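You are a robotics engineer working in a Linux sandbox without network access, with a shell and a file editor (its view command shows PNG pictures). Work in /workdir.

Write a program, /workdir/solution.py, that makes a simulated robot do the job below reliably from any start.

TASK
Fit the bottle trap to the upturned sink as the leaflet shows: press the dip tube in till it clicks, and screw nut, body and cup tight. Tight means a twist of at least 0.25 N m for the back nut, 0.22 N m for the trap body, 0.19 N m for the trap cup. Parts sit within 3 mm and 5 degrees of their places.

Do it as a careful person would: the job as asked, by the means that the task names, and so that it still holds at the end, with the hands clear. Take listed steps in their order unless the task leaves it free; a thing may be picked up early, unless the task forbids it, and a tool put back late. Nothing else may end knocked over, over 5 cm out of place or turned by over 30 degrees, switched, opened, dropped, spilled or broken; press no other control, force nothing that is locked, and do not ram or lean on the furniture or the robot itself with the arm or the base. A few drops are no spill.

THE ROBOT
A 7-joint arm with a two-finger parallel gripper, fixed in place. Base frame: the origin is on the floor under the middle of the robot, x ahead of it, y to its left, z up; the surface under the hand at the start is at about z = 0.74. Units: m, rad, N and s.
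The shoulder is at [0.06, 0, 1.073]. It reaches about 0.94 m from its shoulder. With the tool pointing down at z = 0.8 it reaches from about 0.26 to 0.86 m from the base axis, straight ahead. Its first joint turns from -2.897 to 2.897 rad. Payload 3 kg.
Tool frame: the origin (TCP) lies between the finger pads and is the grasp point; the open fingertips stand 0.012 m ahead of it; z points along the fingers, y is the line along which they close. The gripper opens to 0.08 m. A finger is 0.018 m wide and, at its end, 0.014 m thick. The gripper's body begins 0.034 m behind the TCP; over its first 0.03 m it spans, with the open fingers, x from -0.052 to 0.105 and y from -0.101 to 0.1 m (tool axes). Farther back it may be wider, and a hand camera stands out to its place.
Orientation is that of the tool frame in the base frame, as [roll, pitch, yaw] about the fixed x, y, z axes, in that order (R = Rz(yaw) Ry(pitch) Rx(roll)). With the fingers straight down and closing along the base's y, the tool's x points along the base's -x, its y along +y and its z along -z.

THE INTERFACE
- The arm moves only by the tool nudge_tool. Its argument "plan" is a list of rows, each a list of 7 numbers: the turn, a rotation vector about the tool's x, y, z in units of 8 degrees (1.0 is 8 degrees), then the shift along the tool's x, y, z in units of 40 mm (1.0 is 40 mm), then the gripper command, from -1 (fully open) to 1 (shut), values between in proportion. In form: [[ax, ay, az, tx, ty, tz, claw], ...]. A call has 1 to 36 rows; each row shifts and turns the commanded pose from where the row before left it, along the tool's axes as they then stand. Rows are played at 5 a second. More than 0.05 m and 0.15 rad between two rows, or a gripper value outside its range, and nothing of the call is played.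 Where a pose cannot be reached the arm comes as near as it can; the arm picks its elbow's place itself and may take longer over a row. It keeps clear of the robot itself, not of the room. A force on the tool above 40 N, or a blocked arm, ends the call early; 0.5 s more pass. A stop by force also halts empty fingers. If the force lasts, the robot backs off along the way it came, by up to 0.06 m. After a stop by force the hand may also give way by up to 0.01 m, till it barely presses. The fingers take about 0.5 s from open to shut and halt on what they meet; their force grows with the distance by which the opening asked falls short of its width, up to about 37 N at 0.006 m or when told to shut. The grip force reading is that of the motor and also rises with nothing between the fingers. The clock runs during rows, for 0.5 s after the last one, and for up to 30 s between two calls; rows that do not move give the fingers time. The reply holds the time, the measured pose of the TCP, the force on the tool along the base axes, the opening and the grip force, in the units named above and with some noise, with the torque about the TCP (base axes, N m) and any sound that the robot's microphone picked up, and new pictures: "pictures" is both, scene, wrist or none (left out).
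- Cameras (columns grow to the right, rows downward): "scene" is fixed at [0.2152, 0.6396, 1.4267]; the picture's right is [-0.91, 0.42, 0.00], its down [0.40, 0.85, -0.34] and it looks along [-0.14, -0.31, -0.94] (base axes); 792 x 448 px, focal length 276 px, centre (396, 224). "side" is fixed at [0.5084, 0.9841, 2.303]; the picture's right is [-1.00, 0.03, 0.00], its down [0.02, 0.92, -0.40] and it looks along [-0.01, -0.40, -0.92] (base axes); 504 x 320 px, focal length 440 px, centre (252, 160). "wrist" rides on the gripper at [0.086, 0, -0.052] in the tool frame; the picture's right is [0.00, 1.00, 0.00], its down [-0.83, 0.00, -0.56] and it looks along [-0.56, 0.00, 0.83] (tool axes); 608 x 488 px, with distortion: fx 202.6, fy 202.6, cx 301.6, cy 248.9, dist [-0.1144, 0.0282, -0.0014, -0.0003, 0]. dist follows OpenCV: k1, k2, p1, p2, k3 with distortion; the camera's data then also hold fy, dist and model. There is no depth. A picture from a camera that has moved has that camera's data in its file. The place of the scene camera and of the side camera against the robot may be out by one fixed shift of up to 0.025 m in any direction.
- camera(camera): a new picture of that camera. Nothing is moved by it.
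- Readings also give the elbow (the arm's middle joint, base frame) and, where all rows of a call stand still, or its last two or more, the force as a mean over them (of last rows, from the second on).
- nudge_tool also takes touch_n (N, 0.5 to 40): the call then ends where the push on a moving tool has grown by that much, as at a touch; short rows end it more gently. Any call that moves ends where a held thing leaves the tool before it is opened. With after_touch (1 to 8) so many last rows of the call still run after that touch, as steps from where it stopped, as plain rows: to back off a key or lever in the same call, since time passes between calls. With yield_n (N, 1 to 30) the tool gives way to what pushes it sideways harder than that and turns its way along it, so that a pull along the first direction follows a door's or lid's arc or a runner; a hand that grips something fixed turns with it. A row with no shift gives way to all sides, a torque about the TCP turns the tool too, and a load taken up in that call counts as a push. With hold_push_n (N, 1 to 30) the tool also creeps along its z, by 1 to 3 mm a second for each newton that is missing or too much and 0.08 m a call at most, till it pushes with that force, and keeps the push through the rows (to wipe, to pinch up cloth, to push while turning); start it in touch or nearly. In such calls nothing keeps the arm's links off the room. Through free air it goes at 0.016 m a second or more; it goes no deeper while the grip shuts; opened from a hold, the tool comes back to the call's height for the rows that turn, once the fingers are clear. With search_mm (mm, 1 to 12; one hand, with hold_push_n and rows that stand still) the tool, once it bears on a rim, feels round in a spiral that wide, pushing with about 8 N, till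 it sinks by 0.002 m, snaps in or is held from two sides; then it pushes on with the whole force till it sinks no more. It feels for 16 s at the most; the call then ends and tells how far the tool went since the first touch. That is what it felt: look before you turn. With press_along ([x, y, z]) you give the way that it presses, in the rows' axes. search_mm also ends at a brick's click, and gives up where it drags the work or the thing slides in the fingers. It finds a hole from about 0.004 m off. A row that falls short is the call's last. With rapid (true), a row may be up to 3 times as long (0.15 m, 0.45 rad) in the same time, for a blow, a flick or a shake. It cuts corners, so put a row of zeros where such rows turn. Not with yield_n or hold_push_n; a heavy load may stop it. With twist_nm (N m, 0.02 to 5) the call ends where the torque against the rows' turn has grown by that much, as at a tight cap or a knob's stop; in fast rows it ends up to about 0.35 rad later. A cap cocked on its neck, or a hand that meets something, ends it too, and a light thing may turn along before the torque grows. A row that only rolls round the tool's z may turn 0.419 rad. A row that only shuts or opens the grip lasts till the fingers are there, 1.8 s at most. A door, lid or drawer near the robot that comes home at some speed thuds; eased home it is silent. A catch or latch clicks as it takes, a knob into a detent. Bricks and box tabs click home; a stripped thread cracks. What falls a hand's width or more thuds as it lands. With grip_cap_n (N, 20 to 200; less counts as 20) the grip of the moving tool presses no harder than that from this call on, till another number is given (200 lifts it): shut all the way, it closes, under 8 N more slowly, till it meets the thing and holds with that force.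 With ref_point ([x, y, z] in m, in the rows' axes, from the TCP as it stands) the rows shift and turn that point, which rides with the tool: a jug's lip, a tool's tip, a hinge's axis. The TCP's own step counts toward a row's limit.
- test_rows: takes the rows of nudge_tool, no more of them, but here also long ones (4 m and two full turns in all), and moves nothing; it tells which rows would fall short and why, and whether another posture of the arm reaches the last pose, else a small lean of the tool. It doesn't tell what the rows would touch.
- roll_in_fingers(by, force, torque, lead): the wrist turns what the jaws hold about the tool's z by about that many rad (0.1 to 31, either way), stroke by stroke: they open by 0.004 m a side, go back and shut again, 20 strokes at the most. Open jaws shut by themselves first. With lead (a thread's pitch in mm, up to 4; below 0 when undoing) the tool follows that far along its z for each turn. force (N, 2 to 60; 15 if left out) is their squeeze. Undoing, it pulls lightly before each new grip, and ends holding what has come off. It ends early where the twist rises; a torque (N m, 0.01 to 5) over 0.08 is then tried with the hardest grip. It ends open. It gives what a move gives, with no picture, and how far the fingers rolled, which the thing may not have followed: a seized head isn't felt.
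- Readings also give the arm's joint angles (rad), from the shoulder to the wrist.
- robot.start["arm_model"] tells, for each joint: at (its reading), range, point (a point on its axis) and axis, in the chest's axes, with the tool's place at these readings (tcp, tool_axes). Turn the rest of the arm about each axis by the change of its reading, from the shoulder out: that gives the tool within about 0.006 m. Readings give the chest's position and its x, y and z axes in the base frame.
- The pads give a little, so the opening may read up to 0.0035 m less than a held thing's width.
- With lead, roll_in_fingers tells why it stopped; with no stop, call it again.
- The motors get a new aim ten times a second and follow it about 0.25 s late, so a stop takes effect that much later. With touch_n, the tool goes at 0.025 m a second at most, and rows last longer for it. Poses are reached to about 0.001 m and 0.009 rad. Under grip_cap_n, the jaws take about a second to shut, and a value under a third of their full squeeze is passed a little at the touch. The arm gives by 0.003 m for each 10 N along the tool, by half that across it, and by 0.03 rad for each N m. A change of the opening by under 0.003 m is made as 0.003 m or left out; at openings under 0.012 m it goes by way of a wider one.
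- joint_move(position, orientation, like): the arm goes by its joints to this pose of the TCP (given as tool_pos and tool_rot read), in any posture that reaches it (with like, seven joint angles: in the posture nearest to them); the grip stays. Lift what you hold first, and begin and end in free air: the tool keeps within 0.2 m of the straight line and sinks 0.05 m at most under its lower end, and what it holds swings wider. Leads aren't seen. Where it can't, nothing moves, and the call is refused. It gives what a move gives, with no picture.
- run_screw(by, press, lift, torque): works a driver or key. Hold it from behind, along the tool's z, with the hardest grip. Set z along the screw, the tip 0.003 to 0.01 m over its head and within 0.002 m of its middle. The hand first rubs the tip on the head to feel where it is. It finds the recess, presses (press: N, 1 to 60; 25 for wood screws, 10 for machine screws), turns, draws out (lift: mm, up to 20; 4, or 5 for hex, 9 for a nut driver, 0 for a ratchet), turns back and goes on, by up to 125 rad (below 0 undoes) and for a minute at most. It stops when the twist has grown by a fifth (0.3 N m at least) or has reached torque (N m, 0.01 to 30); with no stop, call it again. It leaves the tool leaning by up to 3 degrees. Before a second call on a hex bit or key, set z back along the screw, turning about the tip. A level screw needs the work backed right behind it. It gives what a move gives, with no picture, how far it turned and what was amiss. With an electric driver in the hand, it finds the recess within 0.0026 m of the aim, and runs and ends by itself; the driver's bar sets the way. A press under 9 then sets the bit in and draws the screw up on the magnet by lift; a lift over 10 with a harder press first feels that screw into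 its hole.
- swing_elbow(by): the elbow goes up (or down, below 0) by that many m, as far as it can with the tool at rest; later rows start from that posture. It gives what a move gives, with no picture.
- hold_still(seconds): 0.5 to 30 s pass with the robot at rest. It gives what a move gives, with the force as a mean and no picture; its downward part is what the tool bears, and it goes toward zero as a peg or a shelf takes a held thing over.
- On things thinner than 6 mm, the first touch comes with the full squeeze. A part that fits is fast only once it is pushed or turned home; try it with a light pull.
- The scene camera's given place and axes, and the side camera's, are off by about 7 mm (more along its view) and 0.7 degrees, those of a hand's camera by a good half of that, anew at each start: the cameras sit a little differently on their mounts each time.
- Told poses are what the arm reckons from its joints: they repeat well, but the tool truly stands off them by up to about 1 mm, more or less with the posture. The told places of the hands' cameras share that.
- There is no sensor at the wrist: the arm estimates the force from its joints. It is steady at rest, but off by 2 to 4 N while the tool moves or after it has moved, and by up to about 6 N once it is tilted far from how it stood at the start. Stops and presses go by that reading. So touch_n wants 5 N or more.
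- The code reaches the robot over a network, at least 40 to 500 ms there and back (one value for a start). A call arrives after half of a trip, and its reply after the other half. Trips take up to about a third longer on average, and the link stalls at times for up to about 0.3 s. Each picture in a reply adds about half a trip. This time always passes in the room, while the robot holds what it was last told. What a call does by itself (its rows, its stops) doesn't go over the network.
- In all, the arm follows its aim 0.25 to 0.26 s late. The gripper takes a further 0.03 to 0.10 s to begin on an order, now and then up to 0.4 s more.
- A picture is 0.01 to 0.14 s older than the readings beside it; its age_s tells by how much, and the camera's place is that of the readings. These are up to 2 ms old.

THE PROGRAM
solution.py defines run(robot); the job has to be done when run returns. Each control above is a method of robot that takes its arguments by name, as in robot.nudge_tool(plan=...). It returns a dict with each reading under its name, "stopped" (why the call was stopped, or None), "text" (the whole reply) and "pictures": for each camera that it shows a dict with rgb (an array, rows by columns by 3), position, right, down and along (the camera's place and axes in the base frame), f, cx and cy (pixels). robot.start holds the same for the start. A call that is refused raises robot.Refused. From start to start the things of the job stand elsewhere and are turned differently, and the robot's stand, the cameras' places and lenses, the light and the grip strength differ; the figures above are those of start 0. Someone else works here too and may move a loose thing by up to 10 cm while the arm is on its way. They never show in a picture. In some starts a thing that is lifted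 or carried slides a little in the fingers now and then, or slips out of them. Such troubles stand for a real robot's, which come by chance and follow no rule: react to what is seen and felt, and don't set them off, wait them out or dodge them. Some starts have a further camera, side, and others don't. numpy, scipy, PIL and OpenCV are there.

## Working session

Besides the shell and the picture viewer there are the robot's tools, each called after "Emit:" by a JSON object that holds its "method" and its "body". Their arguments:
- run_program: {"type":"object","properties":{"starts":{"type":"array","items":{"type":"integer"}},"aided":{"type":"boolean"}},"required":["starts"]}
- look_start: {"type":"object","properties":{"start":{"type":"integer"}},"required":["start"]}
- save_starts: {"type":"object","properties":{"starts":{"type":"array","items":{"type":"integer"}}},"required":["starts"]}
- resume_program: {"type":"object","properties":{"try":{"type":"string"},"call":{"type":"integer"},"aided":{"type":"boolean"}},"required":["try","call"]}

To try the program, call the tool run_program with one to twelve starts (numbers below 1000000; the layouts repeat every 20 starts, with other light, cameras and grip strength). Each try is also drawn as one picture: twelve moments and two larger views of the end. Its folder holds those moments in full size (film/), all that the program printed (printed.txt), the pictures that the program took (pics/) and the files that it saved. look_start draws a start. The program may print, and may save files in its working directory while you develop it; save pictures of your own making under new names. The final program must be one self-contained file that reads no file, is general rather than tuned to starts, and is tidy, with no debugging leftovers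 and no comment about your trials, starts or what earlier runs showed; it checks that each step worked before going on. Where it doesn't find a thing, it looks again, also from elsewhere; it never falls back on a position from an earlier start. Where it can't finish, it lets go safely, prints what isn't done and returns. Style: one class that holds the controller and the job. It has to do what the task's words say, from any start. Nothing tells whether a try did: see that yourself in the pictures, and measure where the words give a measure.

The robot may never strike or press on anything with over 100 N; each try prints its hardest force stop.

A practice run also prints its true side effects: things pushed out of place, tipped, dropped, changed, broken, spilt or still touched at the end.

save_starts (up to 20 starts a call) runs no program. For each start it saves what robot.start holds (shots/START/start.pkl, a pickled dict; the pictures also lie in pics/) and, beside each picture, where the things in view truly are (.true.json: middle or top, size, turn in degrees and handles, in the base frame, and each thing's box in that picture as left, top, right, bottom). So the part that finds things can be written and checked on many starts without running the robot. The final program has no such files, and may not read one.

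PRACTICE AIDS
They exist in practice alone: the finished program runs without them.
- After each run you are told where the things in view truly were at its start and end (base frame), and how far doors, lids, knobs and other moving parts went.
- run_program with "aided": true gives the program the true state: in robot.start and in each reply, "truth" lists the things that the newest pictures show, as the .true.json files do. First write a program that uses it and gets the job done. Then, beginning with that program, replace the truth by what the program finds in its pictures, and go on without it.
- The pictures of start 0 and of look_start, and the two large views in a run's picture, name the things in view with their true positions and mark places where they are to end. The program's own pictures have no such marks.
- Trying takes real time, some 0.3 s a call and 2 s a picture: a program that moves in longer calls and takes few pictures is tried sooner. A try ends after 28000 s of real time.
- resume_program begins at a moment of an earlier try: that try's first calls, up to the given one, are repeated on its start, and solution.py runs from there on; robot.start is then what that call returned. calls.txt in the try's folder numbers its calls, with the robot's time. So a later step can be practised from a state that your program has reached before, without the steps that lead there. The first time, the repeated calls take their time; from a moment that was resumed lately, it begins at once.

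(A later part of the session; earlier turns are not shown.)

Emit:
{"method": "run_program", "body": {"starts": [13], "aided": true}}

```text
start 13: the program ran to its end; ended at 612 s after 394 calls; force stops 2, the hardest at 79 N; side effects: none; picture: runs/030_start13/film.png
truly, at the start (base frame, m): upturned steel sink middle [0.441, 0.226, 0.807], turned -72.0 degrees; rubber seal middle [0.265, 0.466, 0.762], turned -38.0 degrees; plastic washer middle [0.179, 0.534, 0.762], turned -38.0 degrees; stepped gasket middle [0.155, 0.464, 0.757], turned 29.0 degrees; back nut middle [0.346, 0.503, 0.759], turned 29.0 degrees; trap body middle [0.7, 0.087, 0.777], turned -141.0 degrees; dip tube middle [0.61, 0.051, 0.765], turned -96.0 degrees; trap cup middle [0.855, 0.025, 0.778], turned -68.0 degrees; parts board middle [0.213, 0.488, 0.75], turned -38.0 degrees
truly, at the end (base frame, m): upturned steel sink middle [0.441, 0.228, 0.807], turned -72.0 degrees; rubber seal middle [0.441, 0.228, 0.83], turned -150.0 degrees; plastic washer middle [0.44, 0.228, 0.835], turned -49.0 degrees; stepped gasket middle [0.442, 0.228, 0.872], turned 19.0 degrees; back nut middle [0.441, 0.228, 0.844], turned 133.0 degrees; trap body middle [0.7, 0.087, 0.777], turned -141.0 degrees; dip tube middle [0.61, 0.051, 0.765], turned -96.0 degrees; trap cup middle [0.855, 0.025, 0.778], turned -68.0 degrees; leaflet middle [0.675, 0.516, 0.873], turned -40.0 degrees; parts board middle [0.704, 0.039, 0.761], turned -45.0 degrees; parts board middle [0.213, 0.488, 0.75], turned -38.0 degrees
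seal: fitted
washer: fitted
nut: stopped in row 3: the force on the tool passed its limit at 79 N (the readings are from after the stop); the commanded pose is now the measured one
nut: fitted
gasket: the gasket is not where it was
gasket: stopped in row 2: the force on the tool passed its limit at 73 N (the readings are from after the stop); the commanded pose is now the measured one
calls 394 pics 67 clock 612.4 real 582
```

```bash
cd /workdir; grep -v '\] *\. ' runs/030_start13/log.txt | grep -v "track_sink" | sed -n 20,200p | sed 's/sink at.*//' | cut -c1-190
```

```text
   mount [ 1.4 -2.3  4.1] (48s)
[42 69s]  > install seal
[42 69s]    > fetch seal
[42 69s]      > locate seal
[42 69s]        > confirm_loose seal [267.6 466.6 761.7]
[48 79s]          < match seal = [0.881,[267.  466.4 760. ]]  (0s)
[48 79s]        < confirm_loose = True seal at [267.  466.5 762.7] tilt 0.4 err [2.  0.5 0.7] true tilt 0 (7s)
[48 79s]      < locate = None  (7s)
[48 79s]      < plan_grasp seal = plan(cost 0.2 slant 0 h 10 op 24 skew 0)  (0s)
[48 79s]      > pick seal plan(cost 0.2 slant 0 h 10 op 24 skew 0)
[57 92s]        < check_load view = None seal at [269.  467.1 802.5] tilt 0.6 err [2.  1.1 0.5] true tilt 0 load [ -1.2 -24.5   9.5] axis [   0.1    0.  -100. ] (0s)
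[57 92s]      < pick = None  (9s)
[57 92s]    < fetch = None  (16s)
[57 92s]    > set_on seal
[57 92s]      > hover seal
[61 98s]        < check_load view = None seal at [443.2 227.2 906.1] tilt 0.0 err [1.2 0.2 0.1] true tilt 0 load [ -1.3 -24.4   9.5] axis [   0.2    0.  -100. ] (0s)
[66 103s]        < check_load view = None seal at [443.2 226.2 885.7] tilt 0.0 err [1.2 0.2 0.7] true tilt 0 load [ -1.5 -24.4   9.5] axis [   0.2    0.  -100. ] (0s)
[66 103s]      < hover = arr  (12s)
[68 106s]      < lower 133.500 = 137.203  (2s)
[71 110s]    < set_on = None  (16s)
[71 110s]    > inspect seal
[71 110s]      > seen_on_stack seal
[77 118s]      < seen_on_stack = True seal at [443.6 226.3 831. ] tilt 2.5 err [1.6 0.3 1. ] true tilt 0 
[77 118s]    < inspect = True  (6s)
[77 118s]  < install = None  (38s)
[77 118s]  > install washer
[77 118s]    > fetch washer
[77 118s]      > locate washer
[77 118s]        > confirm_loose washer [180.7 535.1 762. ]
[83 128s]          < match washer = [0.954,[181.  534.9 760. ]]  (0s)
[83 128s]        < confirm_loose = True washer at [181.  534.9 761.8] tilt 0.1 err [ 2.   0.9 -0.2] true tilt 0 (5s)
[83 128s]      < locate = None  (5s)
[83 128s]      < plan_grasp washer = plan(cost 0.6 slant 0 h 8 op 72 skew 0)  (1s)
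[83 128s]      > pick washer plan(cost 0.6 slant 0 h 8 op 72 skew 0)
[92 144s]        < check_load view = None washer at [181.4 533.7 801.9] tilt 0.4 err [ 1.4  0.7 -0.1] true tilt 0 load [-0.5  0.   8.4] axis [   0.8   -0.  -100. ] (0s)
[92 144s]      < pick = None  (10s)
[92 144s]    < fetch = None  (16s)
[92 144s]    > set_on washer
[92 144s]      > hover washer
[96 149s]        < check_load view = None washer at [443.5 225.8 906.8] tilt 0.3 err [ 2.5  0.8 -0.2] true tilt 0 load [-0.5  0.   8.4] axis [   1.   -0. -100.] (0s)
[101 154s]        < check_load view = None washer at [443.6 226.9 884.8] tilt 0.5 err [ 2.6  0.9 -0.2] true tilt 1 load [-0.7  0.   8.4] axis [   0.7   -0.  -100. ] (0s)
[101 154s]      < hover = arr  (15s)
[107 168s]      < lower 98.000 = 97.272  (12s)
[110 171s]    < set_on = None  (34s)
[110 171s]    > inspect washer
[110 171s]      > seen_on_stack washer
[117 180s]      < seen_on_stack = True washer at [442.7 225.8 834.7] tilt 2.5 err [ 1.7  0.8 -0.3] true tilt 0 
[117 180s]    < inspect = True  (6s)
[117 180s]  < install = None  (57s)
[117 180s]  > install nut
[117 180s]    > fetch nut
[117 180s]      > locate nut
[117 180s]        > confirm_loose nut [348.3 504.3 759.4]
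[123 191s]          < match nut = [0.797,[348.8 504.7 751.5]]  (1s)
[123 191s]        < confirm_loose = True nut at [348.6 504.5 759.9] tilt 1.9 err [2.6 1.5 0.9] true tilt 0 (8s)
[123 191s]      < locate = None  (8s)
[123 191s]      < plan_grasp nut = plan(cost 0.8 slant 0 h 15 op 67 skew 0)  (0s)
[123 191s]      > pick nut plan(cost 0.8 slant 0 h 15 op 67 skew 0)
[132 205s]        < check_load view = None nut at [348.4 503.3 800.2] tilt 1.3 err [1.4 0.3 1.2] true tilt 0 load [-0.1  0.  15.1] axis [  -1.3    0.  -100. ] (0s)
[132 205s]      < pick = None  (10s)
[132 205s]    < fetch = None  (18s)
[132 205s]    > set_on nut
[132 205s]      > hover nut
[136 213s]        < check_load view = None nut at [446.5 227.1 911.1] tilt 0.6 err [2.5 0.1 1.1] true tilt 1 load [ 0.   0.  15.2] axis [  -1.9   -0.  -100. ] (0s)
[141 218s]        < check_load view = None nut at [442.3 226.7 889.3] tilt 0.2 err [2.3 0.7 1.3] true tilt 0 load [-0.   0.  15.2] axis [  -2.1    0.  -100. ] (0s)
[146 223s]        < check_load view = None nut at [441.2 227.  889.9] tilt 0.5 err [2.2 1.  0.9] true tilt 1 load [-0.1  0.  15.3] axis [  -2.3    0.  -100. ] (0s)
[151 228s]        < check_load view = None nut at [442.3 227.8 890.3] tilt 0.3 err [2.3 0.8 0.3] true tilt 1 load [-0.1  0.  15.3] axis [  -2.3    0.  -100. ] (0s)
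[156 233s]        < check_load view = None nut at [442.  227.  890.1] tilt 0.2 err [2.  1.  0.1] true tilt 0 load [-0.2  0.  15.4] axis [  -2.2    0.  -100. ] (0s)
[160 237s]      < hover = arr  (32s)
[165 245s]      < lower 103.000 = 118.036  (5s)
[171 254s]      < lower 103.000 = 106.741  (3s)
[171 254s]    < set_on = None  (47s)
[171 254s]    > screw nut
[173 262s]      > regrip nut
[180 272s]      < regrip = None  (6s)
[182 282s]      > regrip nut
[189 292s]      < regrip = None  (6s)
[191 302s]      > regrip nut
[198 312s]      < regrip = None  (6s)
[200 320s]      > regrip nut
[207 329s]      < regrip = None  (6s)
[209 339s]      > tighten nut
[217 350s]      < tighten = False  (16s)
[217 350s]      > regrip nut
[224 359s]      < regrip = None  (7s)
[226 366s]      > tighten nut
[234 376s]      < tighten = False  (17s)
[234 376s]      > regrip nut
[241 384s]      < regrip = None  (6s)
[243 390s]      > tighten nut
[247 395s]      < tighten = RAISED RuntimeError('stopped in row 3: the force on the tool passed its limit at 79 N (the readings are from after the stop); the commanded pose is now the measur
[247 395s]    < screw = RAISED RuntimeError('stopped in row 3: the force on the tool passed its limit at 79 N (the readings are from after the stop); the commanded pose is now the measured o
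[247 395s]    > let_go
[249 398s]    < let_go = None  (3s)
[249 398s]    > inspect nut
[249 398s]      > seen_on_stack nut
[256 408s]      < seen_on_stack = True nut at [442.2 227.6 845. ] tilt 1.7 err [1.2 0.6 1. ] true tilt 0 
[256 408s]    < inspect = True  (10s)
[256 408s]    > screw nut
[256 408s]      > regrip nut
[256 408s]        > stand_over 144 0.069 3.075
[264 424s]        < stand_over = None  (8s)
[272 434s]      < regrip = None  (13s)
[274 436s]      > tighten nut
[277 440s]      < tighten = True  (6s)
[279 443s]    < screw = True  (24s)
[279 443s]    > inspect nut
[279 443s]      > seen_on_stack nut
[286 453s]      < seen_on_stack = True nut at [442.8 228.5 844.2] tilt 1.8 err [1.8 0.5 0.2] true tilt 0 
[286 453s]    < inspect = True  (10s)
[286 453s]  < install = None  (296s)
[286 453s]  > install gasket
[286 453s]    > fetch gasket
[286 453s]      > locate gasket
[286 453s]        > confirm_loose gasket [157.  464.6 758. ]
[292 466s]          < match gasket = [0.955,[157.2 465.1 751.5]]  (1s)
[292 466s]        < confirm_loose = True gasket at [157.2 464.8 758.1] tilt 2.3 err [2.2 0.8 1.1] true tilt 0 (8s)
[292 466s]      < locate = None  (8s)
[292 466s]      < plan_grasp gasket = plan(cost 0.6 slant 0 h 16 op 56 skew 0)  (1s)
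[292 466s]      > pick gasket plan(cost 0.6 slant 0 h 16 op 56 skew 0)
[296 473s]      < pick = RAISED RuntimeError('the gasket is not where it was')  (4s)
[296 473s]    < fetch = RAISED RuntimeError('the gasket is not where it was')  (12s)
[296 473s]    > let_go
[298 475s]    < let_go = None  (1s)
[298 475s]    > fetch gasket
[298 475s]      > locate gasket
[298 475s]        > confirm_loose gasket [157.2 464.8 758.1]
[304 484s]          < match gasket = [-0.000,[156.9 465.2 751.4]]  (1s)
[304 484s]        < confirm_loose = False gasket at [157.2 464.8 758.1] tilt 2.3 err [-63.8  50.8   1.1] true tilt 0 (6s)
[310 492s]        < match gasket = [0.947,[223.7 415.1 752.1]]  (1s)
[310 492s]        > confirm_loose gasket [223.6 414.9 757.6]
[316 500s]          < match gasket = [0.958,[223.6 415.  751.8]]  (1s)
[316 500s]        < confirm_loose = True gasket at [223.4 414.8 758.1] tilt 2.4 err [2.4 0.8 1.1] true tilt 0 (5s)
[316 500s]      < locate = None  (16s)
[316 500s]      < plan_grasp gasket = plan(cost 0.6 slant 0 h 16 op 56 skew 0)  (1s)
[316 500s]      > pick gasket plan(cost 0.6 slant 0 h 16 op 56 skew 0)
[325 515s]        < check_load view = None gasket at [224.1 414.2 797. ] tilt 0.6 err [1.1 1.2 0. ] true tilt 0 load [-0.4  0.1 17.3] axis [ -3.4   0.2 -99.9] (0s)
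[325 515s]      < pick = None  (9s)
[325 515s]    < fetch = None  (26s)
[325 515s]    > set_on gasket
[325 515s]      > hover gasket
[329 521s]        < check_load view = None gasket at [442.4 227.5 909.4] tilt 0.4 err [1.4 0.5 0.4] true tilt 0 load [-0.4  0.1 17.3] axis [ -3.4   0.2 -99.9] (0s)
[334 526s]        < check_load view = None gasket at [443.4 227.6 888. ] tilt 0.1 err [1.4 0.6 0. ] true tilt 1 load [-0.4  0.1 17.3] axis [ -3.5   0.2 -99.9] (0s)
[339 532s]        < check_load view = None gasket at [442.4 227.3 889. ] tilt 0.2 err [ 1.4  0.3 -0. ] true tilt 1 load [-0.4  0.2 17.3] axis [ -3.5   0.2 -99.9] (0s)
[341 534s]        < check_load view = None gasket at [442.3 227.5 888.5] tilt 0.6 err [ 1.3  0.5 -0.5] true tilt 1 load [-0.3  0.2 17.3] axis [ -3.5   0.2 -99.9] (0s)
[341 534s]      < hover = arr  (19s)
[346 539s]      < lower 132.000 = 131.934  (2s)
[349 543s]    < set_on = None  (28s)
[349 543s]    > inspect gasket
[349 543s]      > seen_on_stack gasket
[355 551s]      < seen_on_stack = True gasket at [443.2 228.1 873.6] tilt 1.3 err [ 2.2  1.1 -0.4] true tilt 2 
[355 551s]    < inspect = True  (6s)
[355 551s]    > press gasket
[355 551s]      > stand_over 149.095 0.024 0.476
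[363 560s]      < stand_over = None  (5s)
[367 571s]    < press = RAISED RuntimeError('stopped in row 2: the force on the tool passed its limit at 73 N (the readings are from after the stop); the commanded pose is now the measured o
[367 571s]    > let_go
[369 574s]    < let_go = None  (3s)
[369 574s]    > inspect gasket
[369 574s]      > seen_on_stack gasket
[375 583s]      < seen_on_stack = True gasket at [443.9 228.5 872.8] tilt 1.6 err [1.9 0.5 0.8] true tilt 0 
[375 583s]    < inspect = True  (6s)
[375 583s]    > press gasket
[375 583s]      > stand_over 148.248 0.024 0.476
[383 592s]      < stand_over = None  (5s)
[387 603s]    < press = True  (27s)
[387 603s]    > inspect gasket
[387 603s]      > seen_on_stack gasket
[394 612s]      < seen_on_stack = True gasket at [444.2 228.5 872.5] tilt 1.8 err [2.2 0.5 0.5] true tilt 0 
[394 612s]    < inspect = True  (6s)
[394 612s]  < install = None  (143s)
```

```bash
cd /workdir; wc -l src/*.py; cat src/10_head.py src/20_init.py
```

```text
  280 src/10_head.py
   33 src/20_init.py
  162 src/30_pictures.py
  148 src/40_finding.py
  167 src/50_arm.py
  167 src/60_looking.py
  249 src/70_handling.py
  285 src/80_job.py
    4 src/90_run.py
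 1495 total
"""Fits the bottle trap to the upturned sink, guided by the wrist camera and by touch."""
from functools import lru_cache
from types import SimpleNamespace

import cv2
import numpy as np
from scipy import ndimage
from scipy.spatial.transform import Rotation

MM = 0.001
DEG = np.pi / 180
X, Y, Z = np.eye(3)
TABLE = 0.74
BOARD = 0.752

# Turned parts: closed (radius, height) outlines in mm, the way up in which they are fitted.
OUTLINES = {
    'sink': [(0, 0), (129.7, 0), (129.7, 3), (119, 4), (114, 35), (105.3, 56), (93, 69), (75, 78), (45, 84), (37, 88),
             (21, 88), (21, 133.5), (16.2, 134), (16.2, 90), (0, 90)],
    'seal': [(23.2, 0), (27.6, 0), (29, 1.5), (29, 3.5), (27.6, 5), (23.2, 5), (21.8, 3.5), (21.8, 1.5)],
    'washer': [(21.7, 0), (28, 0), (28, 3.5), (21.7, 3.5)],
    'nut': [(21.2, 0), (28, 0), (28, 2), (24, 2), (24, 14), (21.2, 14)],
    'gasket': [(11.5, 0), (15.5, 0), (16, 7.5), (20, 7.5), (20, 11), (11.5, 11)],
    'body': [(21.5, 0), (26.8, 0), (27.5, 1), (27.5, 20), (26.8, 21), (22.5, 21), (22.5, 26), (26.2, 32), (26.2, 79),
             (28.3, 79), (28.3, 82.5), (22.8, 82.5), (22.8, 95), (21.9, 96), (18.7, 96), (18.7, 45), (13.7, 45),
             (13.7, 26), (10, 26), (10, 17), (21.5, 17)],
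    'tube': [(10.5, 0), (11.5, 0), (13, 1.5), (13, 98), (10.5, 98)],
    'cup': [(23, 0), (29, 0), (29, 19), (27.1, 19), (27.1, 45), (25.5, 49.5), (23, 52), (19, 53), (0, 53), (0, 50),
            (23, 50)],
}
HEXAGON = [(19, 2), (25.5, 2), (25.5, 14), (19, 14)]
OUTLET = [(13, 20), (16, 20), (16, 39), (20.5, 39), (20.5, 55), (16, 55), (16, 45), (13, 45)]
OUTLET_HEIGHT = 56 * MM
PARTS = ('seal', 'washer', 'nut', 'gasket', 'body', 'tube', 'cup')
BOARDS = ('ring board', 'peg board')

# How far a fit may shift and turn a thing that stands on a level.
SLIDING = (0.01, 0.01, 1e-5, 1e-5, 1e-5, 1e-5)
SWIVELLING = (0.01, 0.01, 1e-5, 1e-5, 1e-5, 0.1)

# The agreement with the pictures from which a thing counts as seen.
SURE = {'sink': 0.35, 'seal': 0.5, 'washer': 0.5, 'nut': 0.45, 'gasket': 0.5, 'body': 0.3, 'tube': 0.28, 'cup': 0.35}

# Lightness, red and blue tint of each thing (log units), how much these vary, and the radius (mm) of its patch.
LOOKS = {
    'sink': ((-1.6, 0, 0), (0.5, 0.2, 0.2), 12),
    'seal': ((-0.9, 0, 0), (0.3, 0.1, 0.1), 24),
    'washer': ((-0.35, -0.24, 0.35), (0.4, 0.15, 0.18), 24),
    'nut': ((-0.3, 0.17, -0.5), (0.6, 0.12, 0.13), 24),
    'gasket': ((-0.5, 0.75, -0.07), (0.4, 0.25, 0.15), 16),
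    'body': ((0.35, -0.01, -0.02), (0.2, 0.07, 0.07), 26),
    'tube': ((-0.2, -0.04, 0.04), (0.18, 0.05, 0.045), 13),
    'cup': ((0.35, -0.01, -0.02), (0.2, 0.07, 0.07), 22),
}

# Width at the grip, opening asked to hold it, and how low on the part the fingers may reach (mm, best first).
GRIPS = {
    'seal': (8.5, 0, (-2.5, 0.8)),
    'washer': (56, 50, (-3.5, -1.5, 0.8)),
    'nut': (51, 0, (3,)),
    'gasket': (40, 30, (4,)),
    'body': (45.6, 0, (84,)),
    'tube': (26, 0, (75,)),
    'cup': (54.2, 0, (21,)),
}

# Height of each part's bottom over the table (mm): where it meets a rim, where it has found its way, and at home.
HEIGHTS = {
    'seal': (134, 134, 88),
    'washer': (134, 98, 93),
    'nut': (134, 106, 97),
    'gasket': (134, 132.5, 127),
    'body': (138, 130, 121),
    'tube': (217, 149, 147),
    'cup': (217, 212.5, 202.5),
}
SEAL_WALL = 24.5 * MM
LAID_ON = ('seal', 'gasket')
THREADED = ('nut', 'body', 'cup')
STROKE = 4 * np.pi / 3
APPROACH = 36 * MM

# Height and width (mm) at which a lying part may be taken square to its axis.
ACROSS = {'body': ((92.7, 45.6), (10.5, 55)), 'tube': [(height, 26) for height in (49, 36, 62, 23, 75, 10, 88)]}

# Slants (degrees from the part's axis) of the grasps by which a part is fitted, and of those that stand it up.
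FITTING_SLANTS = {'body': (0,), 'cup': (0,), 'tube': (-63, -68, -58, -73, -53, -48)}
RING_SLANTS = (0, 10, -10, 20, -20, 30, -30)
SKEWS = (0, 20, -20, 35, -35, 50, -50)
RIGHTING_SLANTS = (58, -58, 52, -52, 64, -64, 46, -46, 40, -40, 30, -30, 20, -20, 10, -10)


def unit(v):
    return v / np.maximum(np.linalg.norm(v, axis=-1, keepdims=True), 1e-12)


def turn(vector):
    return Rotation.from_rotvec(vector).as_matrix()


def turn_of(R):
    return Rotation.from_matrix(R).as_rotvec()


def axes(z, x):
    """The rotation with the given z axis and its x axis as near as may be to x."""
    z = unit(np.asarray(z, float))
    x = unit(x - z * (z @ x))
    return np.column_stack([x, np.cross(z, x), z])


def pose(p=(0, 0, 0), R=np.eye(3)):
    T = np.eye(4)
    T[:3, :3], T[:3, 3] = R, p
    return T


def shifted(T, by):
    return pose(T[:3, 3] + by, T[:3, :3])


def place(T, points):
    return points @ T[:3, :3].T + T[:3, 3]


def local(T, points):
    return (points - T[:3, 3]) @ T[:3, :3]


def heading(angle):
    return np.array([np.cos(angle), np.sin(angle), 0.0])


def bearing(v):
    return np.arctan2(v[1], v[0])


def tilt_of(T):
    return np.arccos(np.clip(T[2, 2], -1, 1))


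def level_grid(half, step):
    line = np.arange(-half, half + step / 2, step)
    return np.stack(np.broadcast_arrays(line, line[:, None], 0), -1).reshape(-1, 3)


def sample(image, uv):
    """Interpolated values of an image at an array of (column, row) places."""
    flat = uv.reshape(-1, 2).astype(np.float32)
    rows = np.resize(flat, (-(-len(flat) // 1000), 1000, 2))
    values = cv2.remap(image, rows, None, cv2.INTER_LINEAR)
    return values.reshape((-1,) + image.shape[2:])[:len(flat)].reshape(uv.shape[:-1] + image.shape[2:])


def lathe(outline, facets=48, frame=np.eye(4)):
    """A solid turned from an outline: its edges (point, tangent, two normals), skin points and distance function."""
    corners = np.array(outline, float) * MM
    sides = np.roll(corners, -1, 0) - corners
    normals = unit(sides[:, ::-1] * [1, -1])
    pitch = 2 * np.pi / facets
    cell = 0.25 * MM if corners.max() < 0.11 else 0.5 * MM
    pad = 10 * MM
    low, high = np.array([-pad, corners[:, 1].min() - pad]), corners.max(0) + pad
    inside = np.zeros(np.ceil((high - low) / cell).astype(int)[::-1] + 1, np.uint8)
    for mirror in (1, -1):
        cv2.fillPoly(inside, [np.round((corners * [mirror, 1] - low) / cell).astype(np.int32)], 1)
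    table = (ndimage.distance_transform_edt(1 - inside) - ndimage.distance_transform_edt(inside) + inside) * cell

    def spin(rz, angle):
        return np.stack(np.broadcast_arrays(rz[0] * np.cos(angle), rz[0] * np.sin(angle), rz[1]), -1)

    def distance(points):
        p = local(frame, points)
        r = np.hypot(p[..., 0], p[..., 1])
        if facets < 12:
            r = r * np.cos((np.arctan2(p[..., 1], p[..., 0]) + pitch / 2) % pitch - pitch / 2)
        rc, zc = np.minimum(r, high[0]), np.clip(p[..., 2], low[1], high[1])
        beyond = np.hypot(r - rc, p[..., 2] - zc)
        near = table[((zc - low[1]) / cell + 0.5).astype(int), ((rc - low[0]) / cell + 0.5).astype(int)]
        return np.where(beyond > 0, np.hypot(r - rc + pad * (r > rc), np.abs(p[..., 2] - zc) + pad * (p[..., 2] != zc)),
                        near).clip(near)

    edges, skin = [], []
    around = (np.arange(48) + 0.5) * np.pi / 24
    facing = np.round(around / pitch) * pitch if facets < 12 else around
    seams = (np.arange(facets) + 0.5) * pitch
    for corner, side, normal, before in zip(corners, sides, normals, np.roll(normals, 1, 0)):
        if corner[0] > 0:
            edges.append(np.stack([spin((corner[0] / np.cos(around - facing), corner[1]), around),
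                                   spin((1, 0), facing + np.pi / 2), spin(before, facing), spin(normal, facing)], 1))
        count = int(np.ceil(np.linalg.norm(side) / (3.5 * MM)))
        for k in range(count):
            r, z = corner + side * (k + 0.5) / count
            if r > 0:
                points = spin((r / np.cos(pitch / 2), z), seams)
                skin.append(points)
                if abs(side[1]) > 1.9 * MM:
                    edges.append(np.stack([points, spin(unit(side), seams), spin(normal, seams - pitch / 2),
                                           spin(normal, seams + pitch / 2)], 1))
    edges = np.concatenate(edges) @ frame[:3, :3].T
    edges[:, 0] += frame[:3, 3]
    return SimpleNamespace(edges=edges, skin=place(frame, np.concatenate(skin)), distance=distance)


def block(low, high, frame=np.eye(4), spacing=8 * MM):
    """A box between two corners given in mm, described like a turned solid."""
    low, high = np.array(low) * MM, np.array(high) * MM
    centre, half = (low + high) / 2, (high - low) / 2

    def distance(points):
        q = np.abs(local(frame, points) - centre) - half
        return np.linalg.norm(np.maximum(q, 0), axis=-1) + np.minimum(q.max(-1), 0)

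    edges = []
    for i in range(3):
        t, u, v = np.roll(np.eye(3), -i, 0)
        count = int(np.ceil(2 * half[i] / spacing))
        edges += [[centre + half * (t * ((2 * k + 1) / count - 1) + a * u + b * v), t, a * u, b * v]
                  for a in (-1, 1) for b in (-1, 1) for k in range(count)]
    edges = np.array(edges) @ frame[:3, :3].T
    edges[:, 0] += frame[:3, 3]
    grid = np.stack(np.meshgrid(*[np.linspace(-1, 1, int(np.ceil(2 * h / spacing)) + 1) for h in half]), -1)
    skin = centre + half * grid[np.abs(grid).max(-1) == 1]
    return SimpleNamespace(edges=edges, skin=place(frame, skin), distance=distance)


def union(*solids):
    """Several solids as one shape, with the ball that holds it."""
    def distance(points):
        return np.min([solid.distance(points) for solid in solids], 0)

    edges = np.concatenate([solid.edges for solid in solids])
    skin = np.concatenate([solid.skin for solid in solids])
    centre = (skin.min(0) + skin.max(0)) / 2
    return SimpleNamespace(edges=edges[distance(edges[:, 0]) > -0.6 * MM], skin=skin[distance(skin) > -0.6 * MM],
                           distance=distance, centre=centre, radius=np.linalg.norm(skin - centre, axis=1).max())


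def squashed(shape, across):
    """A rubber part as the fingers make it: narrower along y, and a little longer along x."""
    scale = np.array([1 + 0.15 * (1 - across), across, 1])
    edges = np.concatenate([shape.edges[:, :1] * scale, unit(shape.edges[:, 1:2] * scale),
                            unit(shape.edges[:, 2:] / scale)], 1)
    return SimpleNamespace(edges=edges, skin=shape.skin * scale, distance=lambda p: shape.distance(p / scale),
                           centre=shape.centre, radius=shape.radius * scale[0])


def build_shapes():
    solids = {name: [lathe(outline)] for name, outline in OUTLINES.items()}
    solids['nut'].append(lathe(HEXAGON, facets=6))
    solids['body'].append(lathe(OUTLET, frame=pose(OUTLET_HEIGHT * Z, axes(X, Y))))
    board = block((-130, -145, 0), (130, 145, 12))
    solids['ring board'] = [board] + [block((x - 4, -20, 12), (x + 4, 50, 20)) for x in (-73, -37, 37, 73)]
    solids['peg board'] = [board, lathe([(0, 12), (9, 12), (9, 42), (0, 42)], frame=pose((-0.07, 0.11, 0)))]
    card = block((-210, 0, 0), (210, 2, 305), pose(-96 * MM * Y, turn(-30 * DEG * X)), 15 * MM)
    prop = block((-205, 40, 0), (205, 97, 180), spacing=20 * MM)
    prop.edges = prop.edges[:0]
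    solids['leaflet'] = [card, prop]
    return {name: union(*parts) for name, parts in solids.items()}


@lru_cache(maxsize=64)
def hand_skin(opening):
    """Points on the hand in the tool frame, and the room that each needs."""
    outline = np.array([(12, -18), (0, -10), (0, 12), (14, 12), (14, -2), (25, -18), (25, -34)])
    side = np.concatenate([np.linspace(a, b, int(np.linalg.norm(b - a) / 4) + 1, endpoint=False)
                           for a, b in zip(outline, outline[1:])]) * MM
    fingers = np.array([(x * MM, way * (opening / 2 + y), z)
                        for way in (-1, 1) for x in (-9, -4.5, 0, 4.5, 9) for y, z in side])
    return np.concatenate([fingers, PALM]), np.r_[np.zeros(len(fingers)), np.full(len(PALM), 3 * MM)]


PROBES = [radius * MM * heading(2 * np.pi * k / count)
          for radius, count in ((0, 1), (0.9, 6), (1.8, 10), (2.7, 12)) for k in range(count)]
TUBE_FLIP = pose(98 * MM * Z, turn(np.pi * Y))
PALM = np.concatenate([block(low, high, spacing=14 * MM).skin for low, high in (
    ((-23, -102, -54), (23, 102, -34)), ((-33, -104, -125), (33, 104, -54)), ((-53, -25, -100), (-33, 25, -44)),
    ((64, -23, -85), (106, 23, -34)), ((33, -12, -110), (64, 12, -60)))])



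class TrapFitter:
    """The controller (pictures, arm and hand) and the job."""

    def __init__(self, robot):
        self.robot = robot
        self.reading = robot.start
        self.sounds = ''
        self.opening = self.reading['opening']
        self.shapes = build_shapes()
        self.things = {}
        self.stacked = []
        self.done = []
        self.held = None
        self.load = None
        self.overview = []
        self.chamfers = [None, None]
        self.told_mount = np.linalg.inv(self.tool) @ self.camera_pose(robot.start['pictures']['wrist'])
        self.mount = self.told_mount.copy()

        arm, chest = robot.start['arm_model'], np.array(robot.start['chest position'])
        self.joint_zero = np.array(arm['at'])
        self.joint_low, self.joint_high = np.array(arm['range']).T
        self.joint_points, self.joint_axes = arm['point'] + chest, unit(np.array(arm['axis']))
        self.tool_zero = pose(arm['tcp'] + chest, Rotation.from_matrix(np.array(arm['tool_axes']).T).as_matrix())

    @property
    def tool(self):
        return pose(self.reading['tool_pos'], Rotation.from_euler('xyz', self.reading['tool_rot']).as_matrix())

    @property
    def joints(self):
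        return np.array(self.reading['joint angles'])
```

```bash
cd /workdir; cat src/80_job.py src/90_run.py
```

```text
    # ------------------------------------------------------------------ the job

    def axis(self, height=0.0):
        """The point of the stack's axis at a height (mm) over the table."""
        base = place(self.things['body'], 70 * MM * Z) if 'body' in self.done else self.things['sink'][:3, 3]
        return np.array([base[0], base[1], TABLE + height * MM])

    def near_axis(self, name):
        return name in self.things and np.linalg.norm((self.centre(name) - self.axis())[:2]) < 0.04

    def track_stack(self, views):
        """Follows the sink and the body on it; returns whether they were still about where expected."""
        if not self.track_sink(views):
            self.locate_sink()
            return False
        if 'body' in self.done:
            self.things['body'] = self.fit('body', self.things['body'], views, (MM, MM, 0.1 * MM, 0.002, 0.002, 0.1),
                                           self.others('body', 'leaflet', *BOARDS), (2, 1.5, 1, 1))
        return True

    def seen_on_stack(self, name):
        """Looks for a part on the stack and records its pose; returns whether it is there."""
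        rim, _, home = HEIGHTS[name]
        target = home + min(2 * self.shapes[name].centre[2] / MM, 70)
        views = self.look_at(self.axis(target), 0.17, lean=0.2)
        if not self.track_stack(views):
            views = self.look_at(self.axis(target), 0.17, lean=0.2)
        yaws = {'nut': np.arange(4) * 15, 'body': np.arange(24) * 15}.get(name, [0])
        leans = {'seal': (12, 30, 48), 'washer': (12, 30, 48), 'nut': (15,), 'gasket': (12, 25)}.get(name, ())
        leans = [(X, 0)] + [(heading(k * np.pi / 6), lean * DEG) for lean in leans for k in range(12)]
        guesses = [pose(self.axis(height) + 21 * MM * (1 - np.cos(lean)) * np.cross(hinge, Z),
                        turn(hinge * lean) @ turn(Z * yaw * DEG))
                   for yaw in yaws for hinge, lean in leans for height in np.arange(home, min(rim, home + 50) + 6, 8)
                   if lean < 20 * DEG or height > rim - 16]
        shifts = np.concatenate([level_grid(4 * MM, 2 * MM) + lift * MM * Z for lift in np.arange(-4, 4, 1.5)])
        hiders = self.others(name, 'leaflet', *BOARDS)
        poses = [self.fit(name, T, views, [3 * MM] * 3 + [0.1] * 3, hiders, (2, 1.5, 1, 1))
                 for T in self.sweep(name, views, guesses, shifts, hiders)[:5]]
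        merit, T = max(((self.merit(name, T, views, 0.15), T) for T in poses), key=lambda item: item[0])
        if merit > SURE[name]:
            self.things[name] = T
        return merit > SURE[name]

    def inspect(self, name):
        """Whether a part is seen at home; one that is not even on its way there counts as loose again."""
        seen = self.seen_on_stack(name)
        T, tilt = self.things[name], tilt_of(self.things[name])
        rim, _, home = HEIGHTS[name]
        aside = np.linalg.norm((T[:3, 3] - self.axis())[:2])
        if name in ('seal', 'washer'):
            started = aside < 11 * MM and tilt < 60 * DEG
        else:
            started = aside < 2.5 * MM and tilt < 8 * DEG and (name == 'gasket' or T[2, 3] < self.axis(rim - 2)[2])
        if name in self.stacked:
            self.stacked.remove(name)
        if seen and started:
            self.stacked.append(name)
        return seen and started and tilt < 5 * DEG and T[2, 3] < self.axis(home + 2.2)[2]

    def fitting_turn(self, name):
        """The turn about the axis at which the held part is best set on the stack."""
        options, unload = [], np.linalg.inv(self.load)
        for yaw in np.arange(18) * 20 * DEG:
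            T = pose(self.axis(max(HEIGHTS[name][1], 112)), turn(Z * yaw)) @ unload
            room = self.room(T, self.reading['opening'] + 0.012)
            posture = self.posture(T) if room > -4 * MM else None
            if posture is not None:
                wanted = -2.4 if name in THREADED else 0
                options.append((self.strain(posture) + 0.2 * abs(posture[6] - wanted) - 50 * min(room, 0.01), yaw))
        if not options:
            raise RuntimeError(f'the {name} cannot be brought to the sink as it is held')
        return turn(Z * min(options)[1])

    def hover(self, name):
        """Brings the held part just over the stack, true to its axis; returns its turn about that axis."""
        height, R = HEIGHTS[name][0], self.fitting_turn(name)
        self.travel(pose(self.axis(height + 30), R) @ np.linalg.inv(self.load))
        for attempt in range(5):
            view = self.picture()
            self.check_load(view)
            if not self.track_stack([view]):
                R = self.fitting_turn(name)
                self.travel(pose(self.axis(height + 30), R) @ np.linalg.inv(self.load))
                continue
            if np.linalg.norm(self.things[name][:3, 3] - self.axis(height + 9)) < 0.8 * MM:
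                break
            self.align(pose(self.axis(height + 9), R) @ np.linalg.inv(self.load), self.load[:3, 3])
        return R

    def lower(self, height):
        """Lets the held part down till it touches or its bottom is at a height (mm); returns the height reached."""
        def level():
            return ((self.tool @ self.load)[2, 3] - TABLE) / MM

        self.rise((height - level()) * MM, MM, touch_n=6)
        return level()

    def set_on(self, name):
        """Sets the held part on the stack, feeling round for the way where it lands on a rim."""
        rim, entered, _ = HEIGHTS[name]
        R, unload, bottom = self.hover(name), np.linalg.inv(self.load), self.load[:3, 3]
        height = rim
        for aside in PROBES:
            self.align(pose(self.axis(height + (6 if name == 'seal' else 2.5)) + aside, R) @ unload, bottom)
            height = self.lower(entered - 0.5 * (name in LAID_ON) - 3 * (name in THREADED))
            if name in LAID_ON or height < min(entered + 10, (rim + entered) / 2) or name == 'washer' and height < rim - 8:
                break
            self.rise(3.5 * MM)
        else:
            self.rise((rim + 15 - height) * MM, 5 * MM)
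            raise RuntimeError(f'the {name} does not find its way')
        self.stacked.append(name)
        if name in THREADED and self.tool[2, 2] < -np.cos(2 * DEG):
            self.held = None
            return
        self.rise(0.7 * MM)
        self.release(18 * MM if name == 'gasket' else 10 * MM)
        self.move(self.tool @ pose(-APPROACH * Z), 8 * MM)

    def stand_over(self, height, opening, facing):
        """Brings the tool upright over the stack, its fingertips at a height (mm), true to the axis."""
        self.grip(opening)
        for _ in range(3):
            self.travel(pose(self.axis(height + 12), self.downward(facing)))
            if self.track_stack([self.picture()]):
                break
        self.align(pose(self.axis(height + 12), self.downward(facing)))

    def comb(self, name):
        """Strokes a ring that hangs on the tail down with the fingertips, first nudging its high side off the rim."""
        rim, outward, high = HEIGHTS[name][0], bearing(self.axis()), -heading(bearing(self.things[name][:3, 2]))
        facing = outward + (bearing(high) - outward) % np.pi - np.pi / 2
        if tilt_of(self.things[name]) > 20 * DEG:
            self.stand_over(rim + 24, 0, facing)
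            for height, way, pace in ((rim + 36, -12, 10), (rim + 14, -12, 2), (rim + 14, 7, 1.5), (rim + 30, 7, 8)):
                self.move(pose(self.axis(height) + way * MM * high, self.downward(facing)), pace * MM, touch_n=7)
        self.stand_over(rim + 18, 47 * MM, facing)
        self.move(shifted(self.tool, Z * (self.axis(HEIGHTS[name][2] + 20)[2] - self.tool[2, 3])), 1.5 * MM, touch_n=7)
        self.rise(self.axis(160)[2] - self.tool[2, 3], 8 * MM)
        return True

    def press(self, name):
        """Presses the gasket or the tube home with the fingertips; for the tube, returns whether it is fast."""
        top = (place(self.things[name], 2 * self.shapes[name].centre)[2] - TABLE) / MM
        self.stand_over(top + 10, 24 * MM if name == 'gasket' else 12 * MM, bearing(self.axis()))
        self.rise(-20 * MM, MM, touch_n=6)
        for force in (15, 30):
            self.play([self.row()] * 14, hold_push_n=force)
            if self.clicked():
                break
        if name == 'tube' and not self.clicked():
            self.rise(-2 * MM, 0.25 * MM, rest=3)
        self.rise(0.03, 8 * MM)
        return name == 'gasket' or self.clicked() or self.resists_pull()

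    def clicked(self):
        return 'snap' in self.sounds or 'click' in self.sounds

    def resists_pull(self):
        """Tries the tube with a light pull."""
        self.grip(44 * MM)
        self.align(pose(self.axis(HEIGHTS['tube'][2] + 94), self.tool[:3, :3]))
        self.grip(0)
        fast = self.rise(8 * MM, 0.5 * MM, touch_n=6)
        self.grip(44 * MM)
        self.rise(0.03, 8 * MM)
        return fast

    def roll(self, angle, pace, **options):
        count = int(abs(angle) / pace) + 1
        return self.play([self.row()] * 2 * bool(options) + [self.row(Z * angle / count)] * count, **options)

    def regrip(self, name):
        """Takes a threaded part anew from above, with the wrist wound back."""
        width, _, (low,) = GRIPS[name]
        T, height = self.things[name], (low + 12) * MM
        if self.load is None:
            top = (T[2, 3] - TABLE + 2 * self.shapes[name].centre[2]) / MM
            self.stand_over(max(top, 134) + 10, (width + 18) * MM, bearing(self.axis()) + 2.6)
            T = self.things[name]
        self.grip((width + 18) * MM)
        angle = -2.6 - self.joints[6]
        if name == 'nut':
            angle += (bearing(T[:3, :3].T @ self.tool[:3, 1]) - angle + np.pi / 6) % (np.pi / 3) - np.pi / 6
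        self.roll(angle, 0.4)
        goal = pose(self.axis() * [1, 1, 0] + Z * (max(T[2, 3], self.axis(HEIGHTS[name][2])[2]) + height),
                    axes(-Z, self.tool[:3, 0]))
        if self.tool[2, 3] > goal[2, 3] + 5 * MM and self.move(goal, 3 * MM, touch_n=8):
            raise RuntimeError(f'the fingers met the {name}')
        self.align(goal)
        self.grip(0)
        self.load = np.linalg.inv(self.tool) @ T

    def tighten(self, name):
        """Turns on in small steps, pressing the sink down; returns whether the twist has risen well over what is asked."""
        twists = []
        while len(twists) < 28:
            if self.joints[6] > 1.9:
                self.ease(name, 18 * bool(twists))
                self.regrip(name)
            self.play([self.row(0.03 * Z)] + [self.row()] * 3, hold_push_n=18)
            twists.append(self.reading['ft_torque'][2])
            if twists[-1] > 0.8 or sum(twists[-2:]) > 1.1 or len(twists) > 6 and sum(twists[-6:]) < 0.7:
                break
        self.ease(name, 18)
        return twists[-1] > 0.8 or sum(twists[-2:]) > 1.1 or np.mean(twists[-6:]) > 0.38

    def ease(self, name, push):
        """Takes the push off a part that has been turned, and notes where it now is."""
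        self.things[name] = self.tool @ self.load
        self.rise(0.3 * MM * push)

    def screw(self, name):
        """Screws a part down stroke by stroke; returns whether it came tight."""
        tight = False
        for stroke in range(12):
            if stroke or self.load is None or self.joints[6] > 0:
                self.regrip(name)
            stopped = self.roll(min(STROKE, 1.75 - self.joints[6]), 0.128, hold_push_n=14, twist_nm=0.38)
            self.ease(name, 0 if stopped else 14)
            down = self.things[name][2, 3] < self.axis(HEIGHTS[name][2] + 2.5)[2]
            if down and (stopped or stroke > 8):
                tight = self.tighten(name)
                if tight:
                    break
            elif stopped:
                self.roll(-0.8, 0.128)
                self.ease(name, 0)
        self.load = None
        self.grip((GRIPS[name][0] + 18) * MM)
        self.rise(0.04, 8 * MM)
        return tight

    def install(self, name):
        """Fits one part, and tries again from a fresh look where something goes wrong."""
        drive = self.screw if name in THREADED else self.comb if name in ('seal', 'washer') else self.press
        for attempt in range(9):
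            try:
                if name in self.stacked:
                    self.inspect(name)
                if name not in self.stacked:
                    self.fetch(name)
                    self.sounds = ''
                    self.set_on(name)
                    if name in ('seal', 'washer', 'gasket') and self.inspect(name) and name != 'gasket':
                        return
                if name in self.stacked:
                    firm = drive(name)
                    if self.inspect(name):
                        if firm:
                            return
                        if name == 'tube':
                            self.stacked.remove(name)
                            self.chamfers = [-np.inf, 0]
            except (RuntimeError, self.robot.Refused) as trouble:
                print(f'{name}: {trouble}')
                self.let_go()
        raise RuntimeError(f'the {name} could not be fitted')

    def let_go(self):
        """Puts down what the hand holds, opens it and lifts it clear."""
        if self.held and (self.held == 'gasket' or self.reading['opening'] > self.opening + 3 * MM):
            try:
                self.put_down()
            except (RuntimeError, self.robot.Refused) as trouble:
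                print(f'{self.held}: {trouble}')
        self.held = self.load = None
        try:
            self.grip(self.reading['opening'] + 14 * MM)
            self.rise(0.04, 8 * MM)
        except (RuntimeError, self.robot.Refused) as trouble:
            print(trouble)

    def run(self):
        try:
            self.survey()
            for name in PARTS:
                self.install(name)
                self.done.append(name)
                print(f'{name}: fitted')
            self.rise(0.06)
        except (RuntimeError, self.robot.Refused) as trouble:
            print(f'Stopped: {trouble}. Not done: {", ".join(name for name in PARTS if name not in self.done)}.')
            self.let_go()


def run(robot):
    TrapFitter(robot).run()
```

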